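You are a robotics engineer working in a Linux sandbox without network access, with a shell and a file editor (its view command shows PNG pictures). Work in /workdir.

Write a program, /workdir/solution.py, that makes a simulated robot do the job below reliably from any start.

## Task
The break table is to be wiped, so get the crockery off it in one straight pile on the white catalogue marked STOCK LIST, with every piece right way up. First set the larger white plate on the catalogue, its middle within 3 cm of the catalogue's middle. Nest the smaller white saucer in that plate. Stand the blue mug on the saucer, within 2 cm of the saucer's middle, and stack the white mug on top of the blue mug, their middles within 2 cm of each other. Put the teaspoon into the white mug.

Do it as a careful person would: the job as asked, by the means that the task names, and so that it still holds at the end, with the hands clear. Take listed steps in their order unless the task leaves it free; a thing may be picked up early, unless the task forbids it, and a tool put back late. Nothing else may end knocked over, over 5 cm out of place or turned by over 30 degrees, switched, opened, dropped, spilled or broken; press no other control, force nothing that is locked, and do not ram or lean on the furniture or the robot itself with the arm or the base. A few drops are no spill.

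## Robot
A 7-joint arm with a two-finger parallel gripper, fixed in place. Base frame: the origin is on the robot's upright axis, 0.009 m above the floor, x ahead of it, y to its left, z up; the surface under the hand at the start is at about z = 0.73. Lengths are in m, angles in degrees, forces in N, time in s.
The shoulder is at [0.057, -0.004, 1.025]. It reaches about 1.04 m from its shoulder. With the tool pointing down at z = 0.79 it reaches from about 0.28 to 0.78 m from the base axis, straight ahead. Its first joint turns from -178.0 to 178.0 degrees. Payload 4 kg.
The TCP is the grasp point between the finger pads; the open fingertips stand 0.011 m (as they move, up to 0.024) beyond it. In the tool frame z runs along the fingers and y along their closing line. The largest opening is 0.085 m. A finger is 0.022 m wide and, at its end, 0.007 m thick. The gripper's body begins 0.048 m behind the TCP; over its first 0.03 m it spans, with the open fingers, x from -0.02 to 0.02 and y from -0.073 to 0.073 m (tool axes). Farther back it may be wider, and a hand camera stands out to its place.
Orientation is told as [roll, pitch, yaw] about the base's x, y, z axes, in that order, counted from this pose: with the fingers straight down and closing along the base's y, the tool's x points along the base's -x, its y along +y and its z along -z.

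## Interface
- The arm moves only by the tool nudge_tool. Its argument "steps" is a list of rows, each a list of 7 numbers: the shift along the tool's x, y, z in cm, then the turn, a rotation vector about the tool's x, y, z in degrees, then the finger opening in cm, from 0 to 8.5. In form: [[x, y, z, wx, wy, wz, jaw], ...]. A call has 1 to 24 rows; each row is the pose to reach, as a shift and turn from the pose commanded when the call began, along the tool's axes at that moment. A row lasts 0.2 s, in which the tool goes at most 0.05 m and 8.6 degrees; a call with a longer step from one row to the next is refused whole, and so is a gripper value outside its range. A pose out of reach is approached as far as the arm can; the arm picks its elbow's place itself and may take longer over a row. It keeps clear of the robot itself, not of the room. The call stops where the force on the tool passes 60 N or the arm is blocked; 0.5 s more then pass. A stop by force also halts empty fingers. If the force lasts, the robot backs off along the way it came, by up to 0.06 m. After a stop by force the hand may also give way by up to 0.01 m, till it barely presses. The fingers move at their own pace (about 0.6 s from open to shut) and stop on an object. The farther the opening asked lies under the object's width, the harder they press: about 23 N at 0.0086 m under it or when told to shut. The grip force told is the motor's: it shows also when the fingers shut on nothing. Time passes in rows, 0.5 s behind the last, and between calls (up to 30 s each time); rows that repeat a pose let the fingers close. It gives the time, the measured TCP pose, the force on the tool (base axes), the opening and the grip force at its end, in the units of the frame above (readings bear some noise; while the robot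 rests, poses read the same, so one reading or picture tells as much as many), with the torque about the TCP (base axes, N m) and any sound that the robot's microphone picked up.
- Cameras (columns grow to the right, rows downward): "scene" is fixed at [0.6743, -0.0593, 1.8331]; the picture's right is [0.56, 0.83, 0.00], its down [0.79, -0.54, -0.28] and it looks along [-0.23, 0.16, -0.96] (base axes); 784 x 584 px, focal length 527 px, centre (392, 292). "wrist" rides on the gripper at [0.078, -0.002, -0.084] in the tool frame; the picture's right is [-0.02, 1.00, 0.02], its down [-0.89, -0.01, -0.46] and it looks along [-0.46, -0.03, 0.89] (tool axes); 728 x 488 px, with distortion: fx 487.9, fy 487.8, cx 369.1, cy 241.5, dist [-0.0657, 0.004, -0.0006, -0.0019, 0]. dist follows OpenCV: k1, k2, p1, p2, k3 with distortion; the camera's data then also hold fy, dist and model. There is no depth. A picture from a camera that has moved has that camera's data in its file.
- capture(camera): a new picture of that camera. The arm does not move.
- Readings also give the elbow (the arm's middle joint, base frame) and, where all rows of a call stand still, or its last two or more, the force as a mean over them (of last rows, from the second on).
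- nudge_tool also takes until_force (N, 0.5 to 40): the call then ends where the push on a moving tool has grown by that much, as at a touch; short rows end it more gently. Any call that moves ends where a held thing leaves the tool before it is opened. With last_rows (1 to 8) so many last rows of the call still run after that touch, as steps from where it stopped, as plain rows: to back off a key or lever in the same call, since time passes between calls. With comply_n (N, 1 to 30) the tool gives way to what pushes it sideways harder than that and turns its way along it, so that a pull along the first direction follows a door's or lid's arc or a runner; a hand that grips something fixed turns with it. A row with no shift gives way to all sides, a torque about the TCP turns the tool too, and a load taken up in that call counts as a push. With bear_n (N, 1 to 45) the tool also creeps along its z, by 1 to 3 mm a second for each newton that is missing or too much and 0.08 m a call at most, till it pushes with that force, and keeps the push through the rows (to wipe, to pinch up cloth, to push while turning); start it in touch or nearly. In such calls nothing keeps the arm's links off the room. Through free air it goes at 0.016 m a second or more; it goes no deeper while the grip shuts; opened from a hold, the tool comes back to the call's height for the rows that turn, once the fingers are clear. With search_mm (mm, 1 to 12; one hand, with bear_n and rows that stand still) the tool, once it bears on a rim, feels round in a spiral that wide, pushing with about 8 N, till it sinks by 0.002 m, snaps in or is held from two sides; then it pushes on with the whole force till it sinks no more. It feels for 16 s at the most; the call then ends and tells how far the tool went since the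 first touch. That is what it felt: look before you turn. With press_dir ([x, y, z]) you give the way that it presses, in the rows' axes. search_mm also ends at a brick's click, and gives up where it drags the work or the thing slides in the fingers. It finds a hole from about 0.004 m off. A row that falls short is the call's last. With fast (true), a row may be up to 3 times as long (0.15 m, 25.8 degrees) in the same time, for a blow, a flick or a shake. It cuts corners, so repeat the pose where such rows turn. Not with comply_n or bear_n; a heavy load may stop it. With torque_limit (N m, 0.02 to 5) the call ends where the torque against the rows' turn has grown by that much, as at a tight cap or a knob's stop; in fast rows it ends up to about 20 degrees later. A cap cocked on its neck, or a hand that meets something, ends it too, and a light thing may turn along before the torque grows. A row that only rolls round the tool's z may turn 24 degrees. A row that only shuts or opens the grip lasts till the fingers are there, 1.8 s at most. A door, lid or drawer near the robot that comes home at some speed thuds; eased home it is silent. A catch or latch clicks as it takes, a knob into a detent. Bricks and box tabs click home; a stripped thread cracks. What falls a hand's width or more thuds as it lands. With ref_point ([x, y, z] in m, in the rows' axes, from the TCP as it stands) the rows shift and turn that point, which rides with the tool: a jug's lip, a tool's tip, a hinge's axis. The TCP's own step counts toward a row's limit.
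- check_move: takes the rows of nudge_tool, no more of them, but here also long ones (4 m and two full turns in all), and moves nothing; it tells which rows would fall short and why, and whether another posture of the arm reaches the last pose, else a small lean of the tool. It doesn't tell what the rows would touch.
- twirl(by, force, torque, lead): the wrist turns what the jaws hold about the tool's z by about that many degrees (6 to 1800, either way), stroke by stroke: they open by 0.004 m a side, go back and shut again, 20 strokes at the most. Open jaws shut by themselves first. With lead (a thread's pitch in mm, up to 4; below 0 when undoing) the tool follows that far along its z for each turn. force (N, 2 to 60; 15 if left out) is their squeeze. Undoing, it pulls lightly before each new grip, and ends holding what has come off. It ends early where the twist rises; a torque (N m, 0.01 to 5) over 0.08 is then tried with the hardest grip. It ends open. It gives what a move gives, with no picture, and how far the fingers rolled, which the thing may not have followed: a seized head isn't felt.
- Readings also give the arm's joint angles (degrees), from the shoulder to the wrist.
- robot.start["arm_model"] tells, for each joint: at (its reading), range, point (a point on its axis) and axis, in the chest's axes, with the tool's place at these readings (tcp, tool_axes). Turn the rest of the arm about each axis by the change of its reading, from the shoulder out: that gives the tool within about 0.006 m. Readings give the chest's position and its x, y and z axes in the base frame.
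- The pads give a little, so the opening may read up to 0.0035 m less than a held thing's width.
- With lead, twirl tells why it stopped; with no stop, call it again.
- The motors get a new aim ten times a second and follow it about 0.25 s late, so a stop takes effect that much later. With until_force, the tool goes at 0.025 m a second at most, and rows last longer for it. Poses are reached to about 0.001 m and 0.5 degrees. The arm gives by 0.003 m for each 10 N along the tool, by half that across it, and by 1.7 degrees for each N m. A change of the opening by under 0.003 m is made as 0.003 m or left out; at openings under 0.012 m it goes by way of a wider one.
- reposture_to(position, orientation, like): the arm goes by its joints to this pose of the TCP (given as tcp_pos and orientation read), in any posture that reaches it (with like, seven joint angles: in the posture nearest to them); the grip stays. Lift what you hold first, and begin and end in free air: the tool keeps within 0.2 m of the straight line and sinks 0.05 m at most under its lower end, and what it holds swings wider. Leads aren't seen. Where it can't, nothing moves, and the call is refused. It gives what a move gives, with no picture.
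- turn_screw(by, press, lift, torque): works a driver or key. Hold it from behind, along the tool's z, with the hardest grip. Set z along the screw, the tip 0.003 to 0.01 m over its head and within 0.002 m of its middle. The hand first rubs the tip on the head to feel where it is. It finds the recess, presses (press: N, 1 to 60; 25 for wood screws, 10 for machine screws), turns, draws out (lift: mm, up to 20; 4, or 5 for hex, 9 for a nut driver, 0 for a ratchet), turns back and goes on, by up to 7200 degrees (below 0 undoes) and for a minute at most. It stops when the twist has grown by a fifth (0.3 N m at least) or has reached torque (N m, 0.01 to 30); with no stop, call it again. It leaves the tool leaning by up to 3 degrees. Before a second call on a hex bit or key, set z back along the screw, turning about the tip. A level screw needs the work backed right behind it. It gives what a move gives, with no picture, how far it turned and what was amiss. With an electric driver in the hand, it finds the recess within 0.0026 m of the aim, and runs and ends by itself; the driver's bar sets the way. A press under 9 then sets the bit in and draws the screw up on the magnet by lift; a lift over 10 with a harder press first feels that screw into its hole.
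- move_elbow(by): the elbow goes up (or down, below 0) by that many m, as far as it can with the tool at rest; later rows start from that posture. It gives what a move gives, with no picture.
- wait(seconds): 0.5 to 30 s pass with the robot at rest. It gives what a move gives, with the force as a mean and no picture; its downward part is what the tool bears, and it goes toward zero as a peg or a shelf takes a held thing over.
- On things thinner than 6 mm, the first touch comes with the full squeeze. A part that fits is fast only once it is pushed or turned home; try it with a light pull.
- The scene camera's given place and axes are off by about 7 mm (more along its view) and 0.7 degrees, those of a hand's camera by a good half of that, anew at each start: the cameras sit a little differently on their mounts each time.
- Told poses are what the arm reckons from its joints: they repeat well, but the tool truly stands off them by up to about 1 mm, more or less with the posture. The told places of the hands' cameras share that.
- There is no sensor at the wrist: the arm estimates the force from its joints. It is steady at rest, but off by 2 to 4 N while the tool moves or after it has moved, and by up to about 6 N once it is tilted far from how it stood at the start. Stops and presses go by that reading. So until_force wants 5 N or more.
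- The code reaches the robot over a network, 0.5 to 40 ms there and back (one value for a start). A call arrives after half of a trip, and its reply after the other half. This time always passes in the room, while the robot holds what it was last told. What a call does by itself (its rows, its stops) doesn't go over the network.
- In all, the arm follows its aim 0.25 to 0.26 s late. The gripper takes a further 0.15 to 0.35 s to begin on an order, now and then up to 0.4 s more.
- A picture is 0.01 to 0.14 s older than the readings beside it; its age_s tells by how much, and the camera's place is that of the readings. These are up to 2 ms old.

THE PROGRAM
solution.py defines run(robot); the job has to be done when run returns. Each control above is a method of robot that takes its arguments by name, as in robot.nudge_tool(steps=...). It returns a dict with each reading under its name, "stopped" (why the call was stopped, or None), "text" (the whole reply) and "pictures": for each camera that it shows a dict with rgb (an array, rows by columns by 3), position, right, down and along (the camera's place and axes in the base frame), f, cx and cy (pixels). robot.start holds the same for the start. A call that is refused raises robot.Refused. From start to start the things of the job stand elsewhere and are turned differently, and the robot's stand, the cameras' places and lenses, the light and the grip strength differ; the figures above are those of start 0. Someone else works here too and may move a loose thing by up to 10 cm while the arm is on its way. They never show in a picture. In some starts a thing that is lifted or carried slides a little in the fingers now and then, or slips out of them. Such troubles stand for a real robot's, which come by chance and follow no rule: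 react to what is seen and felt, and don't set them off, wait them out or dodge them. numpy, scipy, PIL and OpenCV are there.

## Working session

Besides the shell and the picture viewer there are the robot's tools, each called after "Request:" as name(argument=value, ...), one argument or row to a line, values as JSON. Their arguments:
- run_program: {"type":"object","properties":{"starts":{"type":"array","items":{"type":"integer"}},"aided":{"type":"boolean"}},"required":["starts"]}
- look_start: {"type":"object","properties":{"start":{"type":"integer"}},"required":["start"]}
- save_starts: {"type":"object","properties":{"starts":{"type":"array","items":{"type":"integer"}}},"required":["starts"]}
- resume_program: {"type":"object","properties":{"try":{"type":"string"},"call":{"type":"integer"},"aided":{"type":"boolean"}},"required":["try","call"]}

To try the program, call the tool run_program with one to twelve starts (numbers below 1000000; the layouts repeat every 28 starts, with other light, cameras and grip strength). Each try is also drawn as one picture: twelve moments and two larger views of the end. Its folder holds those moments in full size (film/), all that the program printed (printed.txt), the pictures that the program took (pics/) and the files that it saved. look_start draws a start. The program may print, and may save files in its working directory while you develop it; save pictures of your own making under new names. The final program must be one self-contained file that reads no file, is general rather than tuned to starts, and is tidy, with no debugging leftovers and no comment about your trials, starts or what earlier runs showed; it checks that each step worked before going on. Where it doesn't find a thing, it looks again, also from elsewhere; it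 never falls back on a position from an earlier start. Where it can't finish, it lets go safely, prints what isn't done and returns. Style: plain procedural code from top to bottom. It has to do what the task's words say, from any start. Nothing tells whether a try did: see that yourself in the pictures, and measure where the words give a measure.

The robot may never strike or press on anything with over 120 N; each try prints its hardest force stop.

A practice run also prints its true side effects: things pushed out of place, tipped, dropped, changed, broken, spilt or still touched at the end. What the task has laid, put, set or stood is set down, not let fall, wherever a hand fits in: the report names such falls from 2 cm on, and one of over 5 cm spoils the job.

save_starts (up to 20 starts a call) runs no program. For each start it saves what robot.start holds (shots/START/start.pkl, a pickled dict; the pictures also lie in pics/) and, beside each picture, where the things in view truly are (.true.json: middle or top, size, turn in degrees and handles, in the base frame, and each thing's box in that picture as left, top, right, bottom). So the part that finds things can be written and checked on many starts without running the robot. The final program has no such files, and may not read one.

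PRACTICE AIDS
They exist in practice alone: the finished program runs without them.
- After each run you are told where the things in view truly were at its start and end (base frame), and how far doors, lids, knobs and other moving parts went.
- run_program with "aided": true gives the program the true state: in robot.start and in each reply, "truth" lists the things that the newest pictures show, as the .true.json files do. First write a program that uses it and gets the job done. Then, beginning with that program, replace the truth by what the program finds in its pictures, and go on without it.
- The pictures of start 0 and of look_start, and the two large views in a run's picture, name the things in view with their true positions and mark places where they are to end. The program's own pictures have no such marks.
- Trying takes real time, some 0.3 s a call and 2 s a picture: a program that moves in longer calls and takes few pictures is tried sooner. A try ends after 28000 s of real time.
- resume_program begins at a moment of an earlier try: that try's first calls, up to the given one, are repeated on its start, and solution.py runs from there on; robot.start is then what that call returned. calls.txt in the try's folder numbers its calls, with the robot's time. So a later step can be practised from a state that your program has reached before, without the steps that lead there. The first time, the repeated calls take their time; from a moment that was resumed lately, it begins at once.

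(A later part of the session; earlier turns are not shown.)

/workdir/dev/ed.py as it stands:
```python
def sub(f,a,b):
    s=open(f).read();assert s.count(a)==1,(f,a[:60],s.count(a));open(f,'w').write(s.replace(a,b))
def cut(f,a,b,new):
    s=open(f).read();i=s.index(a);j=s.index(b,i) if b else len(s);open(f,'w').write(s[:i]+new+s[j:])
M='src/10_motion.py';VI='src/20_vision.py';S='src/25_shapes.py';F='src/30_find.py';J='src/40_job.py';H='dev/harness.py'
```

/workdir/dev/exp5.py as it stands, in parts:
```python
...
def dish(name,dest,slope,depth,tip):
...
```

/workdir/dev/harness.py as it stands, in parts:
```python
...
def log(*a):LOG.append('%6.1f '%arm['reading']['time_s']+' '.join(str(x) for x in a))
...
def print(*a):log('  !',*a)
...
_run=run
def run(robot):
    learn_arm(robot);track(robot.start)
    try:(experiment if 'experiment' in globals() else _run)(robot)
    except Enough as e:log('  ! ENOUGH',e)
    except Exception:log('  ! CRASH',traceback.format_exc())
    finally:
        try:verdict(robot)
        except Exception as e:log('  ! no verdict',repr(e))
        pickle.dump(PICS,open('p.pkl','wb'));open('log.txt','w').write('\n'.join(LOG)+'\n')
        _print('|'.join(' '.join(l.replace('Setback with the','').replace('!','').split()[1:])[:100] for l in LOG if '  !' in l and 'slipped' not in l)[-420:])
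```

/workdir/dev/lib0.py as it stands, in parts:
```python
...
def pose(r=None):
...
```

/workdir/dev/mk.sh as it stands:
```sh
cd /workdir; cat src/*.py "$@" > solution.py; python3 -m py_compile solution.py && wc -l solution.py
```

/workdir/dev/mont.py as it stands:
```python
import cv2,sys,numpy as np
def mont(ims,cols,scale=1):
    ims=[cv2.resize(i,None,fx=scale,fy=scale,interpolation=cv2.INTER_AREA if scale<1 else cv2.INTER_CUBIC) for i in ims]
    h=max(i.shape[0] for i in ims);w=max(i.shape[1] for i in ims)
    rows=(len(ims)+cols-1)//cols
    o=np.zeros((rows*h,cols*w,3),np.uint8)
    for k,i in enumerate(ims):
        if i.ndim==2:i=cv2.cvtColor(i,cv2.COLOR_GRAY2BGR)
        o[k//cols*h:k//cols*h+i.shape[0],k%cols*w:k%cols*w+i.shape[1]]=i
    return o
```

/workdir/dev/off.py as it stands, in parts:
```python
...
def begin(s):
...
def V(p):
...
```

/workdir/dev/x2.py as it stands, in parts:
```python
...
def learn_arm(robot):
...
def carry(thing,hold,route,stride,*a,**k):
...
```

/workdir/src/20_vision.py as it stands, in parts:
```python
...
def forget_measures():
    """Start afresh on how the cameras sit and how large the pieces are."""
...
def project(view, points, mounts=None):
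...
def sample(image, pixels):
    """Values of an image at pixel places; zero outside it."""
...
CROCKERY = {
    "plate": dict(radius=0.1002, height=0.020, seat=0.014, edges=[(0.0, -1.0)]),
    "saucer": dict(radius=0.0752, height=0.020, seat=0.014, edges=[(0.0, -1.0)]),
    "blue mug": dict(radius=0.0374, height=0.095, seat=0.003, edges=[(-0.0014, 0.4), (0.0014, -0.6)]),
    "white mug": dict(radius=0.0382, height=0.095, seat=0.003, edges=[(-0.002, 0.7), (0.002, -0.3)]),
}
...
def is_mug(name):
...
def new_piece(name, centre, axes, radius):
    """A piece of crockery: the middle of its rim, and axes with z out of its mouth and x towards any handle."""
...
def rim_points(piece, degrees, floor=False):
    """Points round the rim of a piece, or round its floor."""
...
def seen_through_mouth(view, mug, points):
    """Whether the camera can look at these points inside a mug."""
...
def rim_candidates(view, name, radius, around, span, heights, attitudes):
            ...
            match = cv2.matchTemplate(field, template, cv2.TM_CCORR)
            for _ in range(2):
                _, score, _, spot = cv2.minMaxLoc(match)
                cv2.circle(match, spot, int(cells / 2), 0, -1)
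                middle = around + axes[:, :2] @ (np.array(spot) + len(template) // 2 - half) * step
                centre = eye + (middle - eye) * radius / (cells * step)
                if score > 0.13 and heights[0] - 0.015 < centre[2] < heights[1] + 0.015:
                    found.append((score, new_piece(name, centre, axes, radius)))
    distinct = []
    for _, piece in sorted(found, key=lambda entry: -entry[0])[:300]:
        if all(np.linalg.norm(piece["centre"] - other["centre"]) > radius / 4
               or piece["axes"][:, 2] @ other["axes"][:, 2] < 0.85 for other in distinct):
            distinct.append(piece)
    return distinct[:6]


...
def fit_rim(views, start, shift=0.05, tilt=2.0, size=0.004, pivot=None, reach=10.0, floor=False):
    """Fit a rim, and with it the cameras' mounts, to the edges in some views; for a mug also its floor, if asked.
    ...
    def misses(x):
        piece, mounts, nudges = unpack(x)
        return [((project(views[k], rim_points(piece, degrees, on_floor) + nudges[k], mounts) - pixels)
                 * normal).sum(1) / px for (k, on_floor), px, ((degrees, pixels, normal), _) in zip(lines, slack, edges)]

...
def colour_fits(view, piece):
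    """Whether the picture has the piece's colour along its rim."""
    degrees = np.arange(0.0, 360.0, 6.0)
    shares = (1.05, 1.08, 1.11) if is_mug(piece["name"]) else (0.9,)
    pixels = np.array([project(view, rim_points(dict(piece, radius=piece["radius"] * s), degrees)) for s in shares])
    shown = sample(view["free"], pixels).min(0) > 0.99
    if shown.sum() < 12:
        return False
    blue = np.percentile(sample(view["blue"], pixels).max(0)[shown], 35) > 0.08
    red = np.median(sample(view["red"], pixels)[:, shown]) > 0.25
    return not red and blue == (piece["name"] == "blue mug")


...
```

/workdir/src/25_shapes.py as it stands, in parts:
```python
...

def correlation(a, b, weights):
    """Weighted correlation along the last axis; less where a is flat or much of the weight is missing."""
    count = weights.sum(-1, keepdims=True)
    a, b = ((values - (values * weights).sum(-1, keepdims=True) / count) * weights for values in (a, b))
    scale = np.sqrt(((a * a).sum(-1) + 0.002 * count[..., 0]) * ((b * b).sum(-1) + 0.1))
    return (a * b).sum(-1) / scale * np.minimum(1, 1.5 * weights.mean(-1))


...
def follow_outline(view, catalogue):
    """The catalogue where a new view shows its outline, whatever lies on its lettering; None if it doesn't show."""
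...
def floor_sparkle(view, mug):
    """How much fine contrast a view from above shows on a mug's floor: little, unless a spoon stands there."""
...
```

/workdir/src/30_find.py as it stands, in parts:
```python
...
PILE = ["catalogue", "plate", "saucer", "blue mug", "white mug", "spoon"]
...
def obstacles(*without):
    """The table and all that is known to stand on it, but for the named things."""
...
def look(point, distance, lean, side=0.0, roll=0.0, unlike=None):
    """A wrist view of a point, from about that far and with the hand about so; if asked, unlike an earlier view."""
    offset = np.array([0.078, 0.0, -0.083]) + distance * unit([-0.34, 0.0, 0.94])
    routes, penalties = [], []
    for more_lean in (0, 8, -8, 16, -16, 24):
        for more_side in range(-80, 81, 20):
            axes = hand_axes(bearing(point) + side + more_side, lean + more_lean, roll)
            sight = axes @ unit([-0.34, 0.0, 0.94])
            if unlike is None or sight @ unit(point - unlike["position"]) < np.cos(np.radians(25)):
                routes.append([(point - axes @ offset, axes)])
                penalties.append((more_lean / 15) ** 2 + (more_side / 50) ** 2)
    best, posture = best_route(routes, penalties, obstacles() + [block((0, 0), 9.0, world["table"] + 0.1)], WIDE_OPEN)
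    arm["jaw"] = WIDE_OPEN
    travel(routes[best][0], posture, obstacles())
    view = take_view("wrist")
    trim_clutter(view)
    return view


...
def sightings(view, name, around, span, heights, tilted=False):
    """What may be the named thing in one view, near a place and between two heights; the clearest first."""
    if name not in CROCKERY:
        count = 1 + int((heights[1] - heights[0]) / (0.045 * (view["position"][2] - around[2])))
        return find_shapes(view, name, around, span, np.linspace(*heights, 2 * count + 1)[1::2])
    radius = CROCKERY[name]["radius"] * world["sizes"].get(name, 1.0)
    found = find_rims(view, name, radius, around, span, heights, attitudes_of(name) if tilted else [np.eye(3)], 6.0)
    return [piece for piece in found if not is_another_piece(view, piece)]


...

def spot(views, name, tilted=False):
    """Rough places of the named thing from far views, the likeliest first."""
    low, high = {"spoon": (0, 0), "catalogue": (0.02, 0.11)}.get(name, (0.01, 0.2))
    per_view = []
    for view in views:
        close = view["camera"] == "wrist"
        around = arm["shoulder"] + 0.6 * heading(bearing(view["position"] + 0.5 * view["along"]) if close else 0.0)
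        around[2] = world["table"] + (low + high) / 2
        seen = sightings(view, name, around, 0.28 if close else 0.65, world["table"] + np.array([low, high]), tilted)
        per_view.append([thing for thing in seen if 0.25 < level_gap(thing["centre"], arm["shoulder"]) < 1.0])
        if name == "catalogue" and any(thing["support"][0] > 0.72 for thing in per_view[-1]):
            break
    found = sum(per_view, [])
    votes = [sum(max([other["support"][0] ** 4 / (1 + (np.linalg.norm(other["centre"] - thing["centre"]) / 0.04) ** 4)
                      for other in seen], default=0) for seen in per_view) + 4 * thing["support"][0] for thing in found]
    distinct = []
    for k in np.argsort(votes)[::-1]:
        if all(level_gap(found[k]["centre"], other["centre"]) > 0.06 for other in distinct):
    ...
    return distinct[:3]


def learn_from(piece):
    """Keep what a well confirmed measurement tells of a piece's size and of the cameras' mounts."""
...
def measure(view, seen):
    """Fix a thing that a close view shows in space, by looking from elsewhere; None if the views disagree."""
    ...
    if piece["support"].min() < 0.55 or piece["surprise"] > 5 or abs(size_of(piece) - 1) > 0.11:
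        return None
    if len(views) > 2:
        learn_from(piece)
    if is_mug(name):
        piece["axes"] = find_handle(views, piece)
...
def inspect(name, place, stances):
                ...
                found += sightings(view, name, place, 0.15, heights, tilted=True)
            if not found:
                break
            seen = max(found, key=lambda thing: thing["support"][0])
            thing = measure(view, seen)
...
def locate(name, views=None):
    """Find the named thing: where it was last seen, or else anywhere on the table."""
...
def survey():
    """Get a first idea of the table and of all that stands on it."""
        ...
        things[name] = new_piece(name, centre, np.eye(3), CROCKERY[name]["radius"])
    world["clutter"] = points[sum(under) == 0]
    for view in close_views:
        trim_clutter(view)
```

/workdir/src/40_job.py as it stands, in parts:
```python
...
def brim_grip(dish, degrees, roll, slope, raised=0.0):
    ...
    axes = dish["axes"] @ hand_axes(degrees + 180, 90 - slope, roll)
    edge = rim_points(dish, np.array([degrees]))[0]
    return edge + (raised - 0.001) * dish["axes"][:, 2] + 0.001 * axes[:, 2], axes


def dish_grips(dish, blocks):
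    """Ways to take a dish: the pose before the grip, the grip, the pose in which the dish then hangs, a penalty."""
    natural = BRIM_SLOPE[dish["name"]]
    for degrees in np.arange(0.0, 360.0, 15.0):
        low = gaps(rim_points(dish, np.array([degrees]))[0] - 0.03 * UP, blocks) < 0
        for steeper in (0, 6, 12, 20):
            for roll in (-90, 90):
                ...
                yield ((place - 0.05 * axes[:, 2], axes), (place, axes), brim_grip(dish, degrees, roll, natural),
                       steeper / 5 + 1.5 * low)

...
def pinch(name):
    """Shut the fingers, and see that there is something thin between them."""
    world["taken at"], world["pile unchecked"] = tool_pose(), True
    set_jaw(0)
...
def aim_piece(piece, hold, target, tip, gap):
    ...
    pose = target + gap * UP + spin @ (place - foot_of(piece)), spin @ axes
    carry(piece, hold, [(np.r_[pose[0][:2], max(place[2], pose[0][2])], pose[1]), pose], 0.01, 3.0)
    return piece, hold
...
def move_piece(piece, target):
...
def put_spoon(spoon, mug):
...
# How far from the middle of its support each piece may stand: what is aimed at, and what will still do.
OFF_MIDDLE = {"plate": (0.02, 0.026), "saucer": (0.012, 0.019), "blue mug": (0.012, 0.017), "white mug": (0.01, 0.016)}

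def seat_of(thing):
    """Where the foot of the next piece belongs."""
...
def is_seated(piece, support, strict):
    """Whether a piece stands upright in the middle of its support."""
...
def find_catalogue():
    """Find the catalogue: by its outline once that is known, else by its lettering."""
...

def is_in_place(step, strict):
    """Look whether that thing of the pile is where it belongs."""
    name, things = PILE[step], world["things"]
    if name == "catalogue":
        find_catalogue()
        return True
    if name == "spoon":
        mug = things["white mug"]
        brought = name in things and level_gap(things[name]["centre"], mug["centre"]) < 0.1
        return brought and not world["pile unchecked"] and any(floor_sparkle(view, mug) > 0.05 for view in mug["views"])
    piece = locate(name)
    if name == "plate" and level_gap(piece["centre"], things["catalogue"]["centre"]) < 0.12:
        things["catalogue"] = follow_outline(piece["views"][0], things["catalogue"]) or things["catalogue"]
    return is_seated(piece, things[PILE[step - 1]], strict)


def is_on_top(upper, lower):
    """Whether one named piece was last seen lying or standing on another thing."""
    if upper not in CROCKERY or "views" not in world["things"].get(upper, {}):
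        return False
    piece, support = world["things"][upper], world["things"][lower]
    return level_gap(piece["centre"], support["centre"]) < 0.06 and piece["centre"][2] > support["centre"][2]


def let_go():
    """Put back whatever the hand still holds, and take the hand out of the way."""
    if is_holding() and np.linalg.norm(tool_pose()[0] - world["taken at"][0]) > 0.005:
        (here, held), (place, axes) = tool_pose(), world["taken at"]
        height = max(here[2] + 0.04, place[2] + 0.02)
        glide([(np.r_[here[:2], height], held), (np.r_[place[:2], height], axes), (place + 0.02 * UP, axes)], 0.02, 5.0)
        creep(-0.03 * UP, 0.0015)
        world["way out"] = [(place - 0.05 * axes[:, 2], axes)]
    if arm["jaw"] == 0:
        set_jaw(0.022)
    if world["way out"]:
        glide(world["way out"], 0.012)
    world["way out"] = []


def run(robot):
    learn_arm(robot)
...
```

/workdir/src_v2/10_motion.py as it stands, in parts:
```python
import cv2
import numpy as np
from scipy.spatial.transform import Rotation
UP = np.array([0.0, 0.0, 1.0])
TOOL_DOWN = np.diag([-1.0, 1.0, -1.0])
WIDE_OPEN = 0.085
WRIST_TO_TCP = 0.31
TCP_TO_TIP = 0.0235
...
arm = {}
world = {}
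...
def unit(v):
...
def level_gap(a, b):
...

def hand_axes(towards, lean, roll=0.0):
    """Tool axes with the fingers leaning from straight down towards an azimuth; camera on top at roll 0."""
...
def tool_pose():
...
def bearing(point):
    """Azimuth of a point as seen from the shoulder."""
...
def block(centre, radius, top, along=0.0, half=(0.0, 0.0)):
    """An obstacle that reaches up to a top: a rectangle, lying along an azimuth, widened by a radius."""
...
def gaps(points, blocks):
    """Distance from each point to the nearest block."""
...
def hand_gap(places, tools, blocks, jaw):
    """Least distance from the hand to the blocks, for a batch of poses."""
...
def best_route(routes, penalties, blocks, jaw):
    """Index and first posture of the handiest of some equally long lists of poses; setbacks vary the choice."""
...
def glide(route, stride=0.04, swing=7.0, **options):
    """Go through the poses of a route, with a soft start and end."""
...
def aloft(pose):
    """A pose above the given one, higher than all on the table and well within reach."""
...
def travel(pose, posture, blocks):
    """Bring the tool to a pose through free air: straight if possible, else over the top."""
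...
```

View /workdir/pics/m.png

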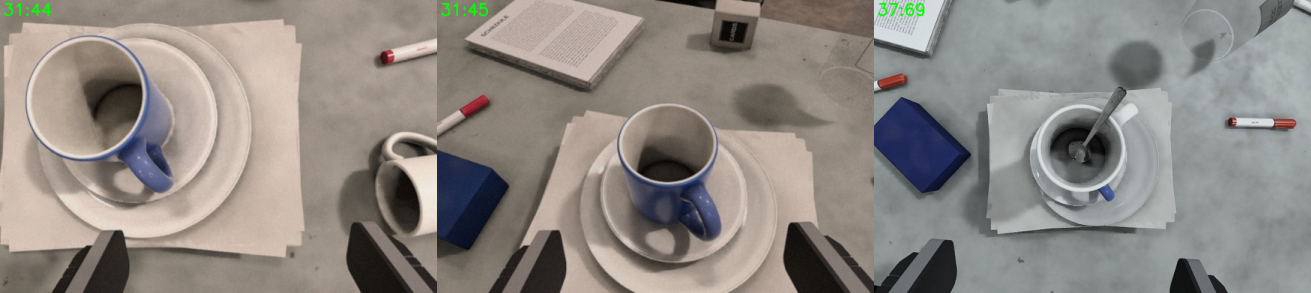

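```bash
cd /workdir && python3 - <<'E'
exec(open('dev/ed.py').read())
sub(VI,'shares = (1.05, 1.08, 1.11) if','shares = (0.99, 1.02, 1.05, 1.08, 1.11) if')
cut(F,'    return [piece for piece in found if not is_another_piece','def spot(','''    others = [thing for other, thing in world["things"].items() if other in CROCKERY and other != name
              and "views" in thing and not (name == "white mug" and other == "blue mug")]
    rings = [rim_points(thing, ROUND) for thing in others]
    rings += [rim_points(mug, ROUND, floor=True) for mug in found if is_mug(name) and mug["support"][0] > 0.7]
    return [piece for piece in found if not any(looks_alike(view, rim_points(piece, ROUND), ring) for ring in rings)]


def looks_alike(view, ring, other):
    """Whether a view shows two rings in about the same place and size."""
    a, b = project(view, ring), project(view, other)
    return np.abs(np.r_[a.min(0) - b.min(0), a.max(0) - b.max(0)]).max() < 0.07 * np.ptp(b, axis=0).max()


''')
sub(M,'''WIDE_OPEN = 0.085
''','''ROUND = np.arange(0.0, 360.0, 15.0)
WIDE_OPEN = 0.085
''')
for f in (J,):
    s=open(f).read().replace('np.arange(0.0, 360.0, 15.0)','ROUND');open(f,'w').write(s)
cut(F,'''    offset = np.array([0.078''','''    arm["jaw"] = WIDE_OPEN
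    travel(routes[best][0], posture, obstacles())
    view = take''','''    blocks, routes, penalties = obstacles() + [block((0, 0), 9.0, world["table"] + 0.06)], [], []
    for farther, more_lean, more_side in product((0, 0.06, 0.12), (0, 8, -8, 16, -16, 24), range(-80, 81, 20)):
        axes = hand_axes(bearing(point) + side + more_side, lean + more_lean, roll)
        sight = axes @ unit([-0.34, 0.0, 0.94])
        place = point - (distance + farther) * sight - axes @ [0.078, 0.0, -0.083]
        differs = unlike is None or sight @ unit(point - unlike["position"]) < np.cos(np.radians(25))
        if differs and gaps(place, blocks) > 0.075 and hand_gap(place, axes, blocks, WIDE_OPEN) > 0.02:
            routes.append([(place, axes)])
            penalties.append((more_lean / 15) ** 2 + (more_side / 50) ** 2 + farther / 0.04)
    best, posture = best_route(routes, penalties, blocks, WIDE_OPEN)
''')
sub(M,'import cv2\n','from itertools import product\n\nimport cv2\n')
sub(F,'''    world["clutter"] = points[sum(under) == 0]
''','''    world["clutter"] = points[sum(under) == 0]
    world["first places"] = np.array([thing["centre"] for thing in things.values()])
''')
# dish grips
cut(J,'''        low = gaps(rim_points(dish''','''        for steeper in''','''        edge = rim_points(dish, np.array([degrees]))[0]
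        low = gaps(edge + 0.02 * unit(dish["centre"] - edge) - 0.03 * UP, blocks) < 0
        plate = world["things"]["plate"]
        crowded = dish is not plate and np.linalg.norm(rim_points(plate, ROUND) - edge, axis=1).min() < 0.027
''')
sub(J,'steeper / 5 + 1.5 * low)','steeper / 5 + 1.5 * low + 6 * crowded)')
sub(J,'pose[1]), pose], 0.01, 3.0)','pose[1]), pose], 0.005, 3.0, until_force=9.0)')
sub(J,'''    carry(piece, hold, [(np.r_[pose[0][:2], max(place[2], pose[0][2])], pose[1]), pose], 0.005, 3.0, until_force=9.0)''','''    above = np.r_[pose[0][:2], max(place[2], pose[0][2])], pose[1]
    carry(piece, hold, [above, pose], 0.005, 3.0, until_force=9.0)''')
sub(J,'"saucer": (0.012, 0.019)','"saucer": (0.018, 0.025)')
cut(J,'def is_in_place(','def let_go','''def is_in_place(step, strict):
    """Look whether that thing of the pile is where it belongs."""
    name, things = PILE[step], world["things"]
    if name == "catalogue":
        find_catalogue()
        return True
    if name == "spoon":
        mug = things["white mug"]
        return is_near(name, "white mug", 0.1) and floor_sparkle(look(mug["centre"], 0.25, 22), mug) > 0.05
    if name == "blue mug" and is_near("white mug", name, 0.03):
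        return is_seated(things[name], things["saucer"], strict)
    piece = locate(name)
    if name == "plate" and is_near(name, "catalogue", 0.12):
        things["catalogue"] = follow_outline(piece["views"][0], things["catalogue"]) or things["catalogue"]
    return is_seated(piece, things[PILE[step - 1]], strict)


def is_near(name, other, distance):
    things = world["things"]
    return name in things and level_gap(things[name]["centre"], things[other]["centre"]) < distance


def free_spot():
    """The roomiest place on the table amid those where the things stood at first."""
    corners = world["first places"]
    spots = np.random.default_rng(0).dirichlet(np.full(len(corners), 0.4), 600) @ corners
    spots[:, 2] = world["table"]
    return spots[np.argmax(gaps(spots, obstacles()[1:]))]


def put_in_place(step, moved):
    """Bring that thing of the pile to its place, or first set aside one of the moved pieces that is in its way."""
    name, things = PILE[step], world["things"]
    in_the_way = [later for later in PILE[step + 1:-1] if later in moved and is_near(later, "catalogue", 0.13)]
    if in_the_way:
        move_piece(locate(in_the_way[-1]), free_spot())
    elif name == "spoon":
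        put_spoon(locate(name), things["white mug"])
    else:
        move_piece(things[name], seat_of(things[PILE[step - 1]]))


''')
cut(J,'def run(robot):',None,'''def run(robot):
    learn_arm(robot)
    forget_measures()
    world.update({"table": tool_pose()[0][2] - 0.36, "things": {}, "clutter": np.zeros((0, 3)), "way out": [],
                  "setbacks": 0, "handled": False})
    step, tries, setbacks, mishap = 0, Counter(), Counter(), False
    while step < len(PILE) and setbacks[PILE[step]] < 6:
        name = PILE[step]
        world["setbacks"] = setbacks[name]
        try:
            if "first places" not in world:
                survey()
            in_place = is_in_place(step, strict=tries[name] < 3 and not any(tries[later] for later in PILE[step + 1:]))
            # Whatever went amiss in the hand may have shifted the pile: go over it again from below.
            doubtful = world["handled"] and (mishap or not in_place or name == "spoon")
            world["handled"] = mishap = False
            if doubtful:
                step = PILE.index("white mug") if name == "spoon" else 0
            elif in_place:
                step += 1
            elif tries[name] < 7:
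                tries[name] += 1
                put_in_place(step, set(tries))
            else:
                break
        except (Trouble, robot.Refused, ValueError, cv2.error) as trouble:
            print(f"Setback with the {name}: {trouble}")
            setbacks[name] += 1
            mishap = True
            let_go()
    glide([aloft(tool_pose())])
    print("Done." if step == len(PILE) else "Not done, not in place: " + ", ".join(PILE[max(step, 1):]))
''')
sub(J,'world["pile unchecked"] = tool_pose(), True','world["handled"] = tool_pose(), True')
sub(M,'from itertools','from collections import Counter\nfrom itertools')
sub(J,'''        glide([(np.r_[here[:2], height], held), (np.r_[place[:2], height], axes), (place + 0.02 * UP, axes)], 0.02, 5.0)
''','''        glide([(np.r_[here[:2], height], held), (np.r_[place[:2], height], axes)], 0.02, 5.0)
        glide([(place + 0.02 * UP, axes)], 0.005, until_force=7.0)
''')
E
sh dev/mk.sh dev/harness.py; awk 'length>120{print FILENAME": "FNR}' src/*.py
cat > dev/t14.py <<'E'
exec(open('dev/off.py').read())
import re,collections
rng=np.random.default_rng(1);bad=[];N=0
for d in (sorted(glob.glob('runs/01[26]_*'))+['runs/017_start37','runs/017_start31'])[int(sys.argv[1])::2]:
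    if d.endswith('012_start14'):continue
    begin(int(d.split('start')[1]));P=pickle.load(open(d+'/p.pkl','rb'));L=open(d+'/log.txt').read();world['things']={}
    cases=[(int(m[1]),m[2],np.array(eval(m[3]))) for m in re.finditer(r'measure (\d+) (blue mug|white mug) (\[.*?\])',L)][:6]
    if '017' in d:cases=[(69,'white mug',np.array([.738,.059,.988]))] if '37' in d else [(44,'blue mug',np.array([.68,.249,.893]))]
    for n,name,c in cases:
        v=V(P[n]);h=np.array([max(world['table']+.01,c[2]-.12),c[2]+.08]);N+=1
        r=sightings(v,name,c,.15,h)
        if not r or np.linalg.norm(r[0]['centre']-c)>.02 or any(np.linalg.norm(x['centre']-c)>.03 and x['support'][0]>.75 for x in r):bad.append((d[5:],n,name,[(((x['centre']-c)*1e3).round().tolist(),round(float(x['support'][0]),2)) for x in r]))
        o='blue mug' if name[0]=='w' else 'white mug';r=[x for x in sightings(v,o,c,.15,h) if x['support'][0]>.75]
        if r:bad.append((d[5:],n,'as '+o,[(((x['centre']-c)*1e3).round().tolist(),round(float(x['support'][0]),2)) for x in r[:1]]))
print(N,len(bad));[print(*b) for b in bad[:9]]
E
(OMP_NUM_THREADS=1 python3 dev/t14.py 0 & OMP_NUM_THREADS=1 python3 dev/t14.py 1; wait) | sed 's/\.0\b//g; s/, /,/g' | cut -c1-170
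```

```text
1588 solution.py
src/20_vision.py: 302
src/40_job.py: 216
58 43
012_start1 27 as white mug [([-3,-3,-72],0.84)]
012_start1 32 as white mug [([0,1,-105],0.99)]
012_start1 39 white mug [([0,1,-108],1),([1,-0,-0],1),([1,-0,-0],1),([1,-0,-0],1),([-1,-4,-82],0.78),([3,-4,-45],0.65)]
012_start1 44 white mug [([1,-0,0],0.99),([1,-0,0],0.99),([1,-0,0],0.99),([1,-0,0],0.99),([-5,-1,-104],0.88),([-5,-0,-104],0.87)]
012_start11 39 white mug [([0,0,-2],0.99),([0,0,-2],0.99),([1,1,-106],0.98),([0,6,-10],0.66),([-4,1,-80],0.66),([-11,-0,48],0.6)]
012_start11 54 white mug [([1,-0,-107],0.95),([0,-1,-2],0.95),([0,-1,-2],0.94),([1,4,-7],0.68),([2,-6,-45],0.6),([-10,-0,45],0.59)]
012_start25 27 as white mug [([-2,-6,-63],0.78)]
012_start25 32 as white mug [([1,-1,-99],0.93)]
012_start25 39 white mug [([1,-0,-0],1),([1,-0,-0],1),([1,-0,-0],1),([6,1,-110],0.77),([-4,-0,-81],0.67),([-4,-0,-81],0.65)]
59 38
012_start10 27 as white mug [([-2,-4,-72],0.77)]
012_start10 32 as white mug [([2,0,-104],1)]
012_start10 39 white mug [([-0,-1,0],1),([-0,-1,-0],1),([1,0,-106],0.99),([-3,1,-85],0.7),([0,4,-7],0.69)]
012_start10 44 white mug [([0,-1,-0],0.97),([0,-1,-0],0.97),([-3,-4,-70],0.82),([-3,1,-104],0.82),([-1,5,-15],0.66),([-14,-5,22],0.6)]
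012_start12 27 as white mug [([-2,-5,-63],0.76)]
012_start12 32 as white mug [([1,0,-99],0.97)]
012_start12 39 white mug [([0,-0,-0],1),([0,-0,-0],1),([1,-1,-109],0.99),([176,-187,-71],0.98),([-1,6,-13],0.68)]
012_start12 44 white mug [([-0,0,-0],0.96),([-0,-0,-1],0.96),([174,-187,-71],0.93),([-2,-1,-109],0.93),([174,-187,-71],0.92),([-10,-5,39],0.64)]
012_start2 32 as white mug [([0,-1,-101],0.97)]
```

```bash
cd /workdir && python3 - <<'E'
exec(open('dev/ed.py').read())
cut(F,'    others = [thing for other, thing in','def spot(','''    others = [thing for other, thing in world["things"].items() if other != name and "mounts" in thing]
    mouths = [mug for mug in others + found if is_mug(mug["name"]) and mug["support"][0] > 0.8]
    return [piece for piece in found if not any(looks_alike(view, piece, other) for other in others)
            and not any(is_down_in(view, piece, mug) for mug in mouths)]


def looks_alike(view, piece, other):
    """Whether a view shows two rims in about the same place and size."""
    a, b = project(view, rim_points(piece, ROUND)), project(view, rim_points(other, ROUND))
    return np.abs(np.r_[a.min(0) - b.min(0), a.max(0) - b.max(0)]).max() < 0.06 * np.ptp(b, axis=0).max()


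def is_down_in(view, piece, mug):
    """Whether what looks like a mug's rim is just something seen through the mouth of a nearer mug."""
    depth = (mug["centre"] - piece["centre"]) @ mug["axes"][:, 2]
    return is_mug(piece["name"]) and depth > 0.03 and seen_through_mouth(view, mug, piece["centre"])


def apart(things, distance):
    """The things, but for those that lie within a distance of an earlier one."""
    kept = []
    for thing in things:
        if all(np.linalg.norm(thing["centre"] - other["centre"]) > distance for other in kept):
            kept.append(thing)
    return kept


''')
cut(F,'''    distinct = []
    for k in np.argsort(votes)''','def learn_from','''    return apart([found[k] for k in np.argsort(votes)[::-1]], 0.08)[:3]


''')
cut(F,'''            if not found:
                break
            seen = max''','''    return None


def locate''','''            found.sort(key=lambda thing: np.linalg.norm(thing["centre"] - place) - thing["support"][0])
            for seen in apart(found, 0.04)[:2]:
                thing = seen["support"][0] > found[0]["support"][0] - 0.15 and measure(view, seen)
                if thing:
                    return thing
            # A clear sighting that could not be measured may have been on the move: look once more.
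            if not any(thing["support"][0] > 0.8 for thing in found):
                break
''')
# move apart() to the shapes part and use it there
s=open(F).read();i=s.index('def apart(');j=s.index('def spot(');ap=s[i:j];open(F,'w').write(s[:i]+s[j:])
sub(M,'def hand_axes(',ap+'def hand_axes(')
cut(S,'''    distinct = []
    for shape in sorted''','def correlation','''    found.sort(key=lambda shape: -shape["score"])
    return apart([shape for shape in found if shape["score"] > 0.4], 0.04)[:6]


''')
E
sed -n 302p src/20_vision.py; sed -n 216p src/40_job.py
sed -i "s/o='blue mug' if name\[0\]=='w' else 'white mug';r=/world['things']={name:r[0]} if r else {};o='blue mug' if name[0]=='w' else 'white mug';r=/; s/v=V(P\[n\]);h=/world['things']={};v=V(P[n]);h=/" dev/t14.py
(OMP_NUM_THREADS=1 python3 dev/t14.py 0 & OMP_NUM_THREADS=1 python3 dev/t14.py 1; wait) | sed 's/\.0\b//g; s/, /,/g' | cut -c1-170
```

```text
                 * normal).sum(1) / px for (k, on_floor), px, ((degrees, pixels, normal), _) in zip(lines, slack, edges)]
                routes.append([(spot, axes) for spot in (place + 0.12 * UP, place + 0.03 * UP, place, place + shift, high)]
59 18
012_start10 32 as white mug [([2,-8,-16],0.79)]
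012_start12 39 white mug [([0,-0,-0],1),([0,-0,-0],1),([176,-187,-71],0.98),([-1,6,-13],0.68)]
012_start12 44 white mug [([-0,0,-0],0.96),([-0,-0,-1],0.96),([174,-187,-71],0.93),([174,-187,-71],0.92),([-10,-5,39],0.64)]
012_start7 32 as white mug [([-9,-0,66],1)]
012_start9 39 as white mug [([-13,-1,69],0.96)]
012_start9 51 white mug [([0,-1,1],0.99),([0,-1,1],0.99),([0,-1,1],0.99),([-12,-4,44],0.78)]
016_start15 39 white mug [([0,0,-0],1),([0,0,-0],1),([139,-157,-83],0.84),([139,-157,-84],0.84)]
016_start15 44 white mug [([0,-0,-0],0.97),([0,-0,-0],0.97),([137,-156,-85],0.86),([137,-157,-86],0.86)]
016_start19 47 white mug [([-1,0,-1],0.98),([-1,0,-1],0.98),([-1,0,-1],0.98),([131,-184,-78],0.91),([-10,-1,41],0.62)]
58 18
012_start5 32 as white mug [([1,-8,-17],0.78)]
012_start8 37 as white mug [([-7,-3,71],0.97)]
016_start14 32 as white mug [([-9,-4,73],0.97)]
016_start14 34 white mug [([1,-6,-55],0.61),([2,-6,-53],0.57),([-3,5,-48],0.56)]
016_start14 34 as blue mug [([-1,-0,6],1)]
016_start14 39 white mug [([-1,-5,-63],0.82),([2,-6,-45],0.7),([2,-5,-51],0.65),([-8,-3,33],0.64)]
016_start14 39 as blue mug [([-0,0,5],0.97)]
016_start14 44 white mug [([1,1,-106],0.92),([1,1,-106],0.92),([2,-5,-45],0.72),([-8,-3,30],0.66)]
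016_start14 44 as blue mug [([-0,-0,4],0.97)]
```

```bash
cd /workdir && python3 - <<'E'
exec(open('dev/ed.py').read())
cut(F,'    mouths = [mug for','def looks_alike','''    return [piece for piece in found
            if not any(looks_alike(view, piece, other) or is_down_in(view, piece, other) for other in others)]


''')
sub(F,'return is_mug(piece["name"]) and depth','return is_mug(piece["name"]) and is_mug(mug["name"]) and depth')
sub(F,'''    return is_mug(piece["name"]) and is_mug(mug["name"]) and depth > 0.03 and seen_through_mouth(view, mug, piece["centre"])''','''    both_mugs = is_mug(piece["name"]) and is_mug(mug["name"])
    return both_mugs and depth > 0.03 and seen_through_mouth(view, mug, piece["centre"])''')
sub(VI,'''        return [((project(views[k], rim_points(piece, degrees, on_floor) + nudges[k], mounts) - pixels)
                 * normal).sum(1) / px for (k, on_floor), px, ((degrees, pixels, normal), _) in zip(lines, slack, edges)]''','''        return [((project(views[k], rim_points(piece, degrees, on_floor) + nudges[k], mounts) - pixels) * normal).sum(1)
                / px for (k, on_floor), px, ((degrees, pixels, normal), _) in zip(lines, slack, edges)]''')
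sub(J,'''                routes.append([(spot, axes) for spot in (place + 0.12 * UP, place + 0.03 * UP, place, place + shift, high)]
                              + [(spot, dipping) for spot in (mouth + 0.04 * UP, mouth + 0.01 * UP, inside)])''','''                routes.append([(at, axes) for at in (place + 0.12 * UP, place + 0.03 * UP, place, place + shift, high)]
                              + [(at, dipping) for at in (mouth + 0.04 * UP, mouth + 0.01 * UP, inside)])''')
E
cat > dev/t15.py <<'E'
exec(open('dev/off.py').read())
import re,collections
R=collections.defaultdict(list)
for d in (sorted(glob.glob('runs/01[26]_*'))+['runs/017_start31']):
    if d.endswith('012_start14'):continue
    begin(int(d.split('start')[1]));P=pickle.load(open(d+'/p.pkl','rb'));L=open(d+'/log.txt').read()
    cases=[(int(m[1])+k,m[2],np.array(eval(m[3]))) for m in re.finditer(r'measure (\d+) (blue mug|white mug) (\[.*?\])',L) for k in(0,1)][:12]
    if '017' in d:cases=[(44,'blue mug',np.array([.68,.249,.893]))]
    for n,name,c in cases:
        v=V(P[n])
        for nm in('blue mug','white mug'):
            p=fit_rim([v],new_piece(nm,c,np.eye(3),CROCKERY[nm]['radius']*world['sizes'].get('saucer',1)),tilt=6.,reach=6.)
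            if p['support'][0]<.6:continue
            px=np.array([project(v,rim_points(dict(p,radius=p['radius']*s),np.arange(0,360.,6))) for s in(.8,.85,.99,1.02,1.05,1.08,1.11)]);b=sample(v['blue'],px)[:,sample(v['free'],px).min(0)>.99]
            R[name].append([np.percentile(b[4:].max(0),35),np.percentile(b[2:].max(0),35),np.percentile(b[2:].max(0),60),np.percentile(b[2:].max(0),85),np.percentile(b[2:].max(0)-b[:2].mean(0),60)])
np.set_printoptions(precision=3)
print(np.sort(R['blue mug'],0)[[0,2,8]]);print(np.sort(R['white mug'],0)[[-1,-3,-9]])
E
python3 dev/t15.py
```

```text
[[0.069 0.075 0.196 0.247 0.229]
 [0.083 0.088 0.217 0.261 0.283]
 [0.11  0.112 0.224 0.28  0.305]]
[[0.074 0.16  0.164 0.225 0.217]
 [0.051 0.139 0.142 0.168 0.183]
 [0.032 0.095 0.101 0.106 0.135]]
```

```bash
cd /workdir && python3 - <<'E'
s=open('dev/t15.py').read()
i=s.index('            R[name].append');j=s.index('np.set_print')
s=s[:i]+'''            l=sample(v['light'],px)[:,sample(v['free'],px).min(0)>.99];o=np.maximum(l[2:]-l[:2].mean(0),0);o2=np.maximum(l[2:]-np.percentile(v['light'],60),0)
            R[name].append([np.percentile(x.max(0),q) for x in(b[4:],b[2:]-o,b[2:]-o2,b[2:]-2*o2) for q in(50,65)])
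'''+s[j:]
open('dev/t15.py','w').write(s)
E
python3 dev/t15.py
```

```text
[[0.12  0.197 0.071 0.157 0.149 0.21  0.073 0.158]
 [0.176 0.225 0.081 0.167 0.163 0.216 0.098 0.182]
 [0.193 0.232 0.092 0.184 0.183 0.23  0.153 0.215]]
[[ 0.081  0.086  0.004  0.05   0.08   0.083  0.061  0.064]
 [ 0.065  0.072 -0.004  0.033  0.072  0.075  0.044  0.054]
 [ 0.035  0.042 -0.009 -0.001  0.011  0.015  0.011  0.014]]
```

```bash
cd /workdir && python3 - <<'E'
exec(open('dev/ed.py').read())
sub(VI,'shares = (0.99, 1.02, 1.05, 1.08, 1.11) if','shares = (1.05, 1.08, 1.11) if')
sub(VI,'[shown], 35) > 0.08','[shown], 65) > (0.14 if is_mug(piece["name"]) else 0.3)')
sub(VI,'''    blue = np.percentile(sample(view["blue"], pixels).max(0)[shown], 65) > (0.14 if is_mug(piece["name"]) else 0.3)''','''    blue = np.percentile(sample(view["blue"], pixels).max(0)[shown], 65) > limit''')
sub(VI,'shares = (1.05, 1.08, 1.11) if is_mug(piece["name"]) else (0.9,)','shares, limit = ((1.05, 1.08, 1.11), 0.14) if is_mug(piece["name"]) else ((0.9,), 0.25)')
sub(H," and 'slipped' not in l"," and not('slipped' in l and 'DROPS' in globals())")
E
sh dev/mk.sh dev/harness.py
```

```text
1597 solution.py
```

Request:
run_program(
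  starts=[40,41,42,43,44,45,46,47,48,49,50,51],
  aided=true,
)

```text
start 40: the program ran to its end; ended at 453 s after 169 calls; force stops 0; side effects: none; picture: runs/018_start40/film.png
truly, at the start (base frame, m): side plate middle [0.643, -0.117, 0.859], turned -92.0 degrees; stock catalogue middle [0.691, 0.313, 0.807], turned -84.0 degrees; saucer middle [0.468, 0.586, 0.857], turned -92.0 degrees; mug middle [0.468, 0.568, 0.8], turned -92.0 degrees; mug middle [0.642, -0.135, 0.8], turned -92.0 degrees; teaspoon middle [0.473, 0.238, 0.758], turned 8.0 degrees
truly, at the end (base frame, m): side plate middle [0.7, 0.313, 0.825], turned -45.0 degrees; stock catalogue middle [0.691, 0.313, 0.808], turned -84.0 degrees; saucer middle [0.703, 0.314, 0.831], turned -125.0 degrees; mug middle [0.693, 0.299, 0.876], turned -126.0 degrees; mug middle [0.715, 0.299, 0.969], turned -53.0 degrees; teaspoon middle [0.725, 0.324, 0.993], turned -157.0 degrees
Done.|VERDICT ok [9, 3, 1, 0, 23] [17, 6, 45, 93, 24] [0, 0, 0, 0, 2, 65] cpu 61

start 41: the program ran to its end; ended at 417 s after 163 calls; force stops 0; side effects: none; picture: runs/018_start41/film.png
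truly, at the start (base frame, m): side plate middle [0.712, -0.06, 0.849], turned -87.0 degrees; stock catalogue middle [0.725, 0.369, 0.798], turned -79.0 degrees; saucer middle [0.482, 0.621, 0.847], turned -87.0 degrees; mug middle [0.483, 0.602, 0.79], turned -87.0 degrees; mug middle [0.713, -0.078, 0.79], turned -87.0 degrees; teaspoon middle [0.503, 0.138, 0.749], turned -125.0 degrees
truly, at the end (base frame, m): side plate middle [0.729, 0.369, 0.815], turned -87.0 degrees; stock catalogue middle [0.725, 0.369, 0.799], turned -79.0 degrees; saucer middle [0.729, 0.369, 0.822], turned -119.0 degrees; mug middle [0.723, 0.352, 0.866], turned -107.0 degrees; mug middle [0.742, 0.356, 0.959], turned -46.0 degrees; teaspoon middle [0.741, 0.389, 0.982], turned -120.0 degrees
Done.|VERDICT ok [4, 0, 1, 1, 23] [16, 7, 44, 93, 23] [0, 0, 0, 0, 2, 65] cpu 61

start 42: the program ran to its end; ended at 487 s after 175 calls; force stops 0; side effects: none; picture: runs/018_start42/film.png
truly, at the start (base frame, m): side plate middle [0.716, -0.244, 0.848], turned -84.0 degrees; stock catalogue middle [0.704, 0.177, 0.797], turned -76.0 degrees; saucer middle [0.452, 0.41, 0.846], turned -84.0 degrees; mug middle [0.453, 0.393, 0.79], turned -84.0 degrees; mug middle [0.718, -0.262, 0.79], turned -84.0 degrees; teaspoon middle [0.593, -0.036, 0.75], turned 174.0 degrees
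truly, at the end (base frame, m): side plate middle [0.706, 0.178, 0.815], turned -44.0 degrees; stock catalogue middle [0.704, 0.177, 0.799], turned -76.0 degrees; saucer middle [0.707, 0.178, 0.821], turned -107.0 degrees; mug middle [0.704, 0.162, 0.864], turned -105.0 degrees; mug middle [0.722, 0.167, 0.956], turned -43.0 degrees; teaspoon middle [0.732, 0.185, 0.98], turned -165.0 degrees
Done.|VERDICT ok [2, 1, 2, 0, 24] [16, 6, 43, 92, 24] [0, 0, 0, 0, 1, 68] cpu 65

start 43: the program ran to its end; ended at 425 s after 169 calls; force stops 0; side effects: none; picture: runs/018_start43/film.png
truly, at the start (base frame, m): side plate middle [0.708, -0.144, 0.859], turned -90.0 degrees; stock catalogue middle [0.744, 0.283, 0.808], turned -82.0 degrees; saucer middle [0.515, 0.548, 0.858], turned -90.0 degrees; mug middle [0.515, 0.529, 0.801], turned -90.0 degrees; mug middle [0.708, -0.162, 0.801], turned -90.0 degrees; teaspoon middle [0.525, 0.199, 0.76], turned 128.0 degrees
truly, at the end (base frame, m): side plate middle [0.747, 0.282, 0.826], turned -48.0 degrees; stock catalogue middle [0.744, 0.283, 0.809], turned -82.0 degrees; saucer middle [0.748, 0.282, 0.832], turned -111.0 degrees; mug middle [0.742, 0.265, 0.876], turned -113.0 degrees; mug middle [0.76, 0.267, 0.969], turned -54.0 degrees; teaspoon middle [0.773, 0.279, 0.992], turned 170.0 degrees
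Done.|VERDICT ok [3, 1, 1, 0, 24] [17, 6, 44, 93, 23] [0, 0, 0, 0, 4, 64] cpu 61

start 44: the program ran to its end; ended at 628 s after 216 calls; force stops 0; side effects: none; picture: runs/018_start44/film.png
truly, at the start (base frame, m): side plate middle [0.678, -0.468, 0.869], turned -93.0 degrees; stock catalogue middle [0.737, -0.041, 0.818], turned -85.0 degrees; saucer middle [0.521, 0.236, 0.868], turned -93.0 degrees; mug middle [0.52, 0.218, 0.811], turned -93.0 degrees; mug middle [0.677, -0.486, 0.811], turned -93.0 degrees; teaspoon middle [0.547, -0.416, 0.769], turned -130.0 degrees
truly, at the end (base frame, m): side plate middle [0.742, -0.04, 0.836], turned -41.0 degrees; stock catalogue middle [0.737, -0.041, 0.819], turned -85.0 degrees; saucer middle [0.745, -0.04, 0.842], turned -147.0 degrees; mug middle [0.744, -0.059, 0.886], turned -97.0 degrees; mug middle [0.758, -0.055, 0.98], turned -50.0 degrees; teaspoon middle [0.547, -0.416, 0.769], turned -130.0 degrees
blue mug: the blue mug is no longer where it was|spoon: no room for the hand|spoon: no room for the hand|spoon: no room for the hand|spoon: no room for the hand|spoon: no room for the hand|spoon: no room for the hand|Not done, not in place: spoon|VERDICT BAD [5, 3, 2, 0, 425] [17, 6, 44, 94, -211] [0, 0, 0, 0, 1, 0] cpu 121

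start 45: the program ran to its end; ended at 509 s after 179 calls; force stops 0; side effects: none; picture: runs/018_start45/film.png
truly, at the start (base frame, m): side plate middle [0.581, -0.482, 0.85], turned -97.0 degrees; stock catalogue middle [0.667, -0.063, 0.799], turned -89.0 degrees; saucer middle [0.47, 0.226, 0.849], turned -97.0 degrees; mug middle [0.468, 0.208, 0.792], turned -97.0 degrees; mug middle [0.579, -0.5, 0.792], turned -97.0 degrees; teaspoon middle [0.392, -0.43, 0.751], turned 113.0 degrees
truly, at the end (base frame, m): side plate middle [0.672, -0.063, 0.817], turned -62.0 degrees; stock catalogue middle [0.667, -0.063, 0.801], turned -89.0 degrees; saucer middle [0.672, -0.061, 0.823], turned -152.0 degrees; mug middle [0.664, -0.078, 0.867], turned -110.0 degrees; mug middle [0.678, -0.078, 0.96], turned -65.0 degrees; teaspoon middle [0.69, -0.076, 0.983], turned 143.0 degrees
Done.|VERDICT ok [5, 2, 2, 1, 24] [16, 6, 44, 93, 23] [0, 0, 0, 0, 3, 65] cpu 57

start 46: the program ran to its end; ended at 596 s after 204 calls; force stops 0; side effects: none; picture: runs/018_start46/film.png
truly, at the start (base frame, m): side plate middle [0.637, -0.414, 0.829], turned -89.0 degrees; stock catalogue middle [0.668, -0.005, 0.78], turned -81.0 degrees; saucer middle [0.447, 0.246, 0.827], turned -90.0 degrees; mug middle [0.447, 0.229, 0.773], turned -89.0 degrees; mug middle [0.637, -0.431, 0.773], turned -89.0 degrees; teaspoon middle [0.479, -0.083, 0.734], turned 2.0 degrees; marker box middle [0.653, -0.025, 0.751], turned -81.0 degrees
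truly, at the end (base frame, m): side plate middle [0.665, -0.003, 0.797], turned -23.0 degrees; stock catalogue middle [0.668, -0.005, 0.781], turned -81.0 degrees; saucer middle [0.67, -0.001, 0.803], turned -142.0 degrees; mug middle [0.671, -0.019, 0.845], turned -95.0 degrees; mug middle [0.684, -0.016, 0.933], turned -48.0 degrees; teaspoon middle [0.684, -0.025, 0.957], turned 118.0 degrees
Done.|VERDICT ok [4, 5, 3, 1, 25] [16, 6, 42, 88, 24] [0, 0, 0, 0, 3, 68] cpu 112

start 47: the program ran to its end; ended at 484 s after 173 calls; force stops 0; side effects: none; picture: runs/018_start47/film.png
truly, at the start (base frame, m): side plate middle [0.704, -0.278, 0.829], turned -86.0 degrees; stock catalogue middle [0.71, 0.133, 0.78], turned -78.0 degrees; saucer middle [0.474, 0.37, 0.827], turned -86.0 degrees; mug middle [0.474, 0.353, 0.773], turned -86.0 degrees; mug middle [0.705, -0.295, 0.773], turned -86.0 degrees; teaspoon middle [0.562, -0.167, 0.734], turned 156.0 degrees
truly, at the end (base frame, m): side plate middle [0.714, 0.134, 0.797], turned -50.0 degrees; stock catalogue middle [0.71, 0.133, 0.781], turned -78.0 degrees; saucer middle [0.719, 0.138, 0.803], turned -124.0 degrees; mug middle [0.717, 0.122, 0.845], turned -95.0 degrees; mug middle [0.731, 0.125, 0.934], turned -51.0 degrees; teaspoon middle [0.74, 0.132, 0.956], turned 161.0 degrees; pencil box middle [0.692, 0.4, 0.8], turned 141.0 degrees
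Done.|VERDICT ok [4, 6, 1, 2, 21] [16, 6, 42, 89, 22] [0, 0, 0, 0, 2, 65] cpu 62

start 48: the program ran to its end; ended at 430 s after 161 calls; force stops 0; side effects: none; picture: runs/018_start48/film.png
truly, at the start (base frame, m): side plate middle [0.7, -0.349, 0.852], turned -91.0 degrees; stock catalogue middle [0.745, 0.071, 0.802], turned -83.0 degrees; saucer middle [0.525, 0.335, 0.851], turned -91.0 degrees; mug middle [0.524, 0.317, 0.795], turned -91.0 degrees; mug middle [0.7, -0.367, 0.795], turned -91.0 degrees; teaspoon middle [0.575, -0.129, 0.754], turned 116.0 degrees
truly, at the end (base frame, m): side plate middle [0.749, 0.069, 0.819], turned -66.0 degrees; stock catalogue middle [0.745, 0.071, 0.803], turned -83.0 degrees; saucer middle [0.752, 0.069, 0.825], turned -136.0 degrees; mug middle [0.745, 0.054, 0.869], turned -118.0 degrees; mug middle [0.763, 0.054, 0.96], turned -60.0 degrees; teaspoon middle [0.776, 0.06, 0.983], turned 158.0 degrees
Done.|VERDICT ok [4, 3, 2, 1, 24] [16, 6, 44, 91, 23] [0, 0, 0, 0, 2, 67] cpu 61

start 49: the program ran to its end; ended at 506 s after 179 calls; force stops 0; side effects: none; picture: runs/018_start49/film.png
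truly, at the start (base frame, m): side plate middle [0.623, -0.359, 0.824], turned -94.0 degrees; stock catalogue middle [0.688, 0.048, 0.775], turned -86.0 degrees; saucer middle [0.487, 0.319, 0.822], turned -94.0 degrees; mug middle [0.486, 0.301, 0.768], turned -94.0 degrees; mug middle [0.622, -0.377, 0.768], turned -94.0 degrees; teaspoon middle [0.542, -0.197, 0.728], turned -175.0 degrees
truly, at the end (base frame, m): side plate middle [0.694, 0.051, 0.792], turned -64.0 degrees; stock catalogue middle [0.688, 0.048, 0.776], turned -86.0 degrees; saucer middle [0.692, 0.048, 0.798], turned -140.0 degrees; mug middle [0.691, 0.031, 0.84], turned -100.0 degrees; mug middle [0.703, 0.034, 0.93], turned -59.0 degrees; teaspoon middle [0.711, 0.06, 0.952], turned -147.0 degrees
Done.|VERDICT ok [7, 4, 2, 1, 20] [16, 6, 42, 90, 22] [0, 0, 0, 0, 2, 64] cpu 87

start 50: the program ran to its end; ended at 428 s after 165 calls; force stops 0; side effects: none; picture: runs/018_start50/film.png
truly, at the start (base frame, m): side plate middle [0.692, -0.019, 0.823], turned -92.0 degrees; stock catalogue middle [0.737, 0.39, 0.774], turned -83.0 degrees; saucer middle [0.524, 0.649, 0.821], turned -91.0 degrees; mug middle [0.524, 0.632, 0.767], turned -92.0 degrees; mug middle [0.691, -0.036, 0.767], turned -92.0 degrees; teaspoon middle [0.512, 0.152, 0.727], turned 114.0 degrees
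truly, at the end (base frame, m): side plate middle [0.742, 0.389, 0.79], turned -32.0 degrees; stock catalogue middle [0.737, 0.39, 0.775], turned -83.0 degrees; saucer middle [0.742, 0.392, 0.797], turned -121.0 degrees; mug middle [0.741, 0.376, 0.839], turned -106.0 degrees; mug middle [0.757, 0.379, 0.928], turned -54.0 degrees; teaspoon middle [0.77, 0.393, 0.95], turned -179.0 degrees
Done.|VERDICT ok [5, 3, 4, 1, 23] [15, 7, 42, 89, 22] [0, 0, 0, 0, 5, 63] cpu 58

start 51: the program ran to its end; ended at 525 s after 190 calls; force stops 0; side effects: none; picture: runs/018_start51/film.png
truly, at the start (base frame, m): side plate middle [0.72, -0.18, 0.824], turned -83.0 degrees; stock catalogue middle [0.706, 0.229, 0.775], turned -75.0 degrees; saucer middle [0.458, 0.454, 0.822], turned -83.0 degrees; mug middle [0.46, 0.436, 0.768], turned -83.0 degrees; mug middle [0.722, -0.197, 0.768], turned -83.0 degrees; teaspoon middle [0.454, 0.179, 0.729], turned 90.0 degrees; marker box middle [0.693, 0.208, 0.746], turned -75.0 degrees
truly, at the end (base frame, m): side plate middle [0.71, 0.229, 0.792], turned -44.0 degrees; stock catalogue middle [0.705, 0.229, 0.776], turned -75.0 degrees; saucer middle [0.709, 0.227, 0.798], turned -138.0 degrees; mug middle [0.711, 0.21, 0.84], turned -88.0 degrees; mug middle [0.72, 0.212, 0.928], turned -58.0 degrees; teaspoon middle [0.733, 0.222, 0.95], turned 165.0 degrees
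Done.|VERDICT ok [5, 2, 1, 1, 23] [16, 6, 42, 88, 22] [0, 0, 0, 0, 3, 64] cpu 63
```

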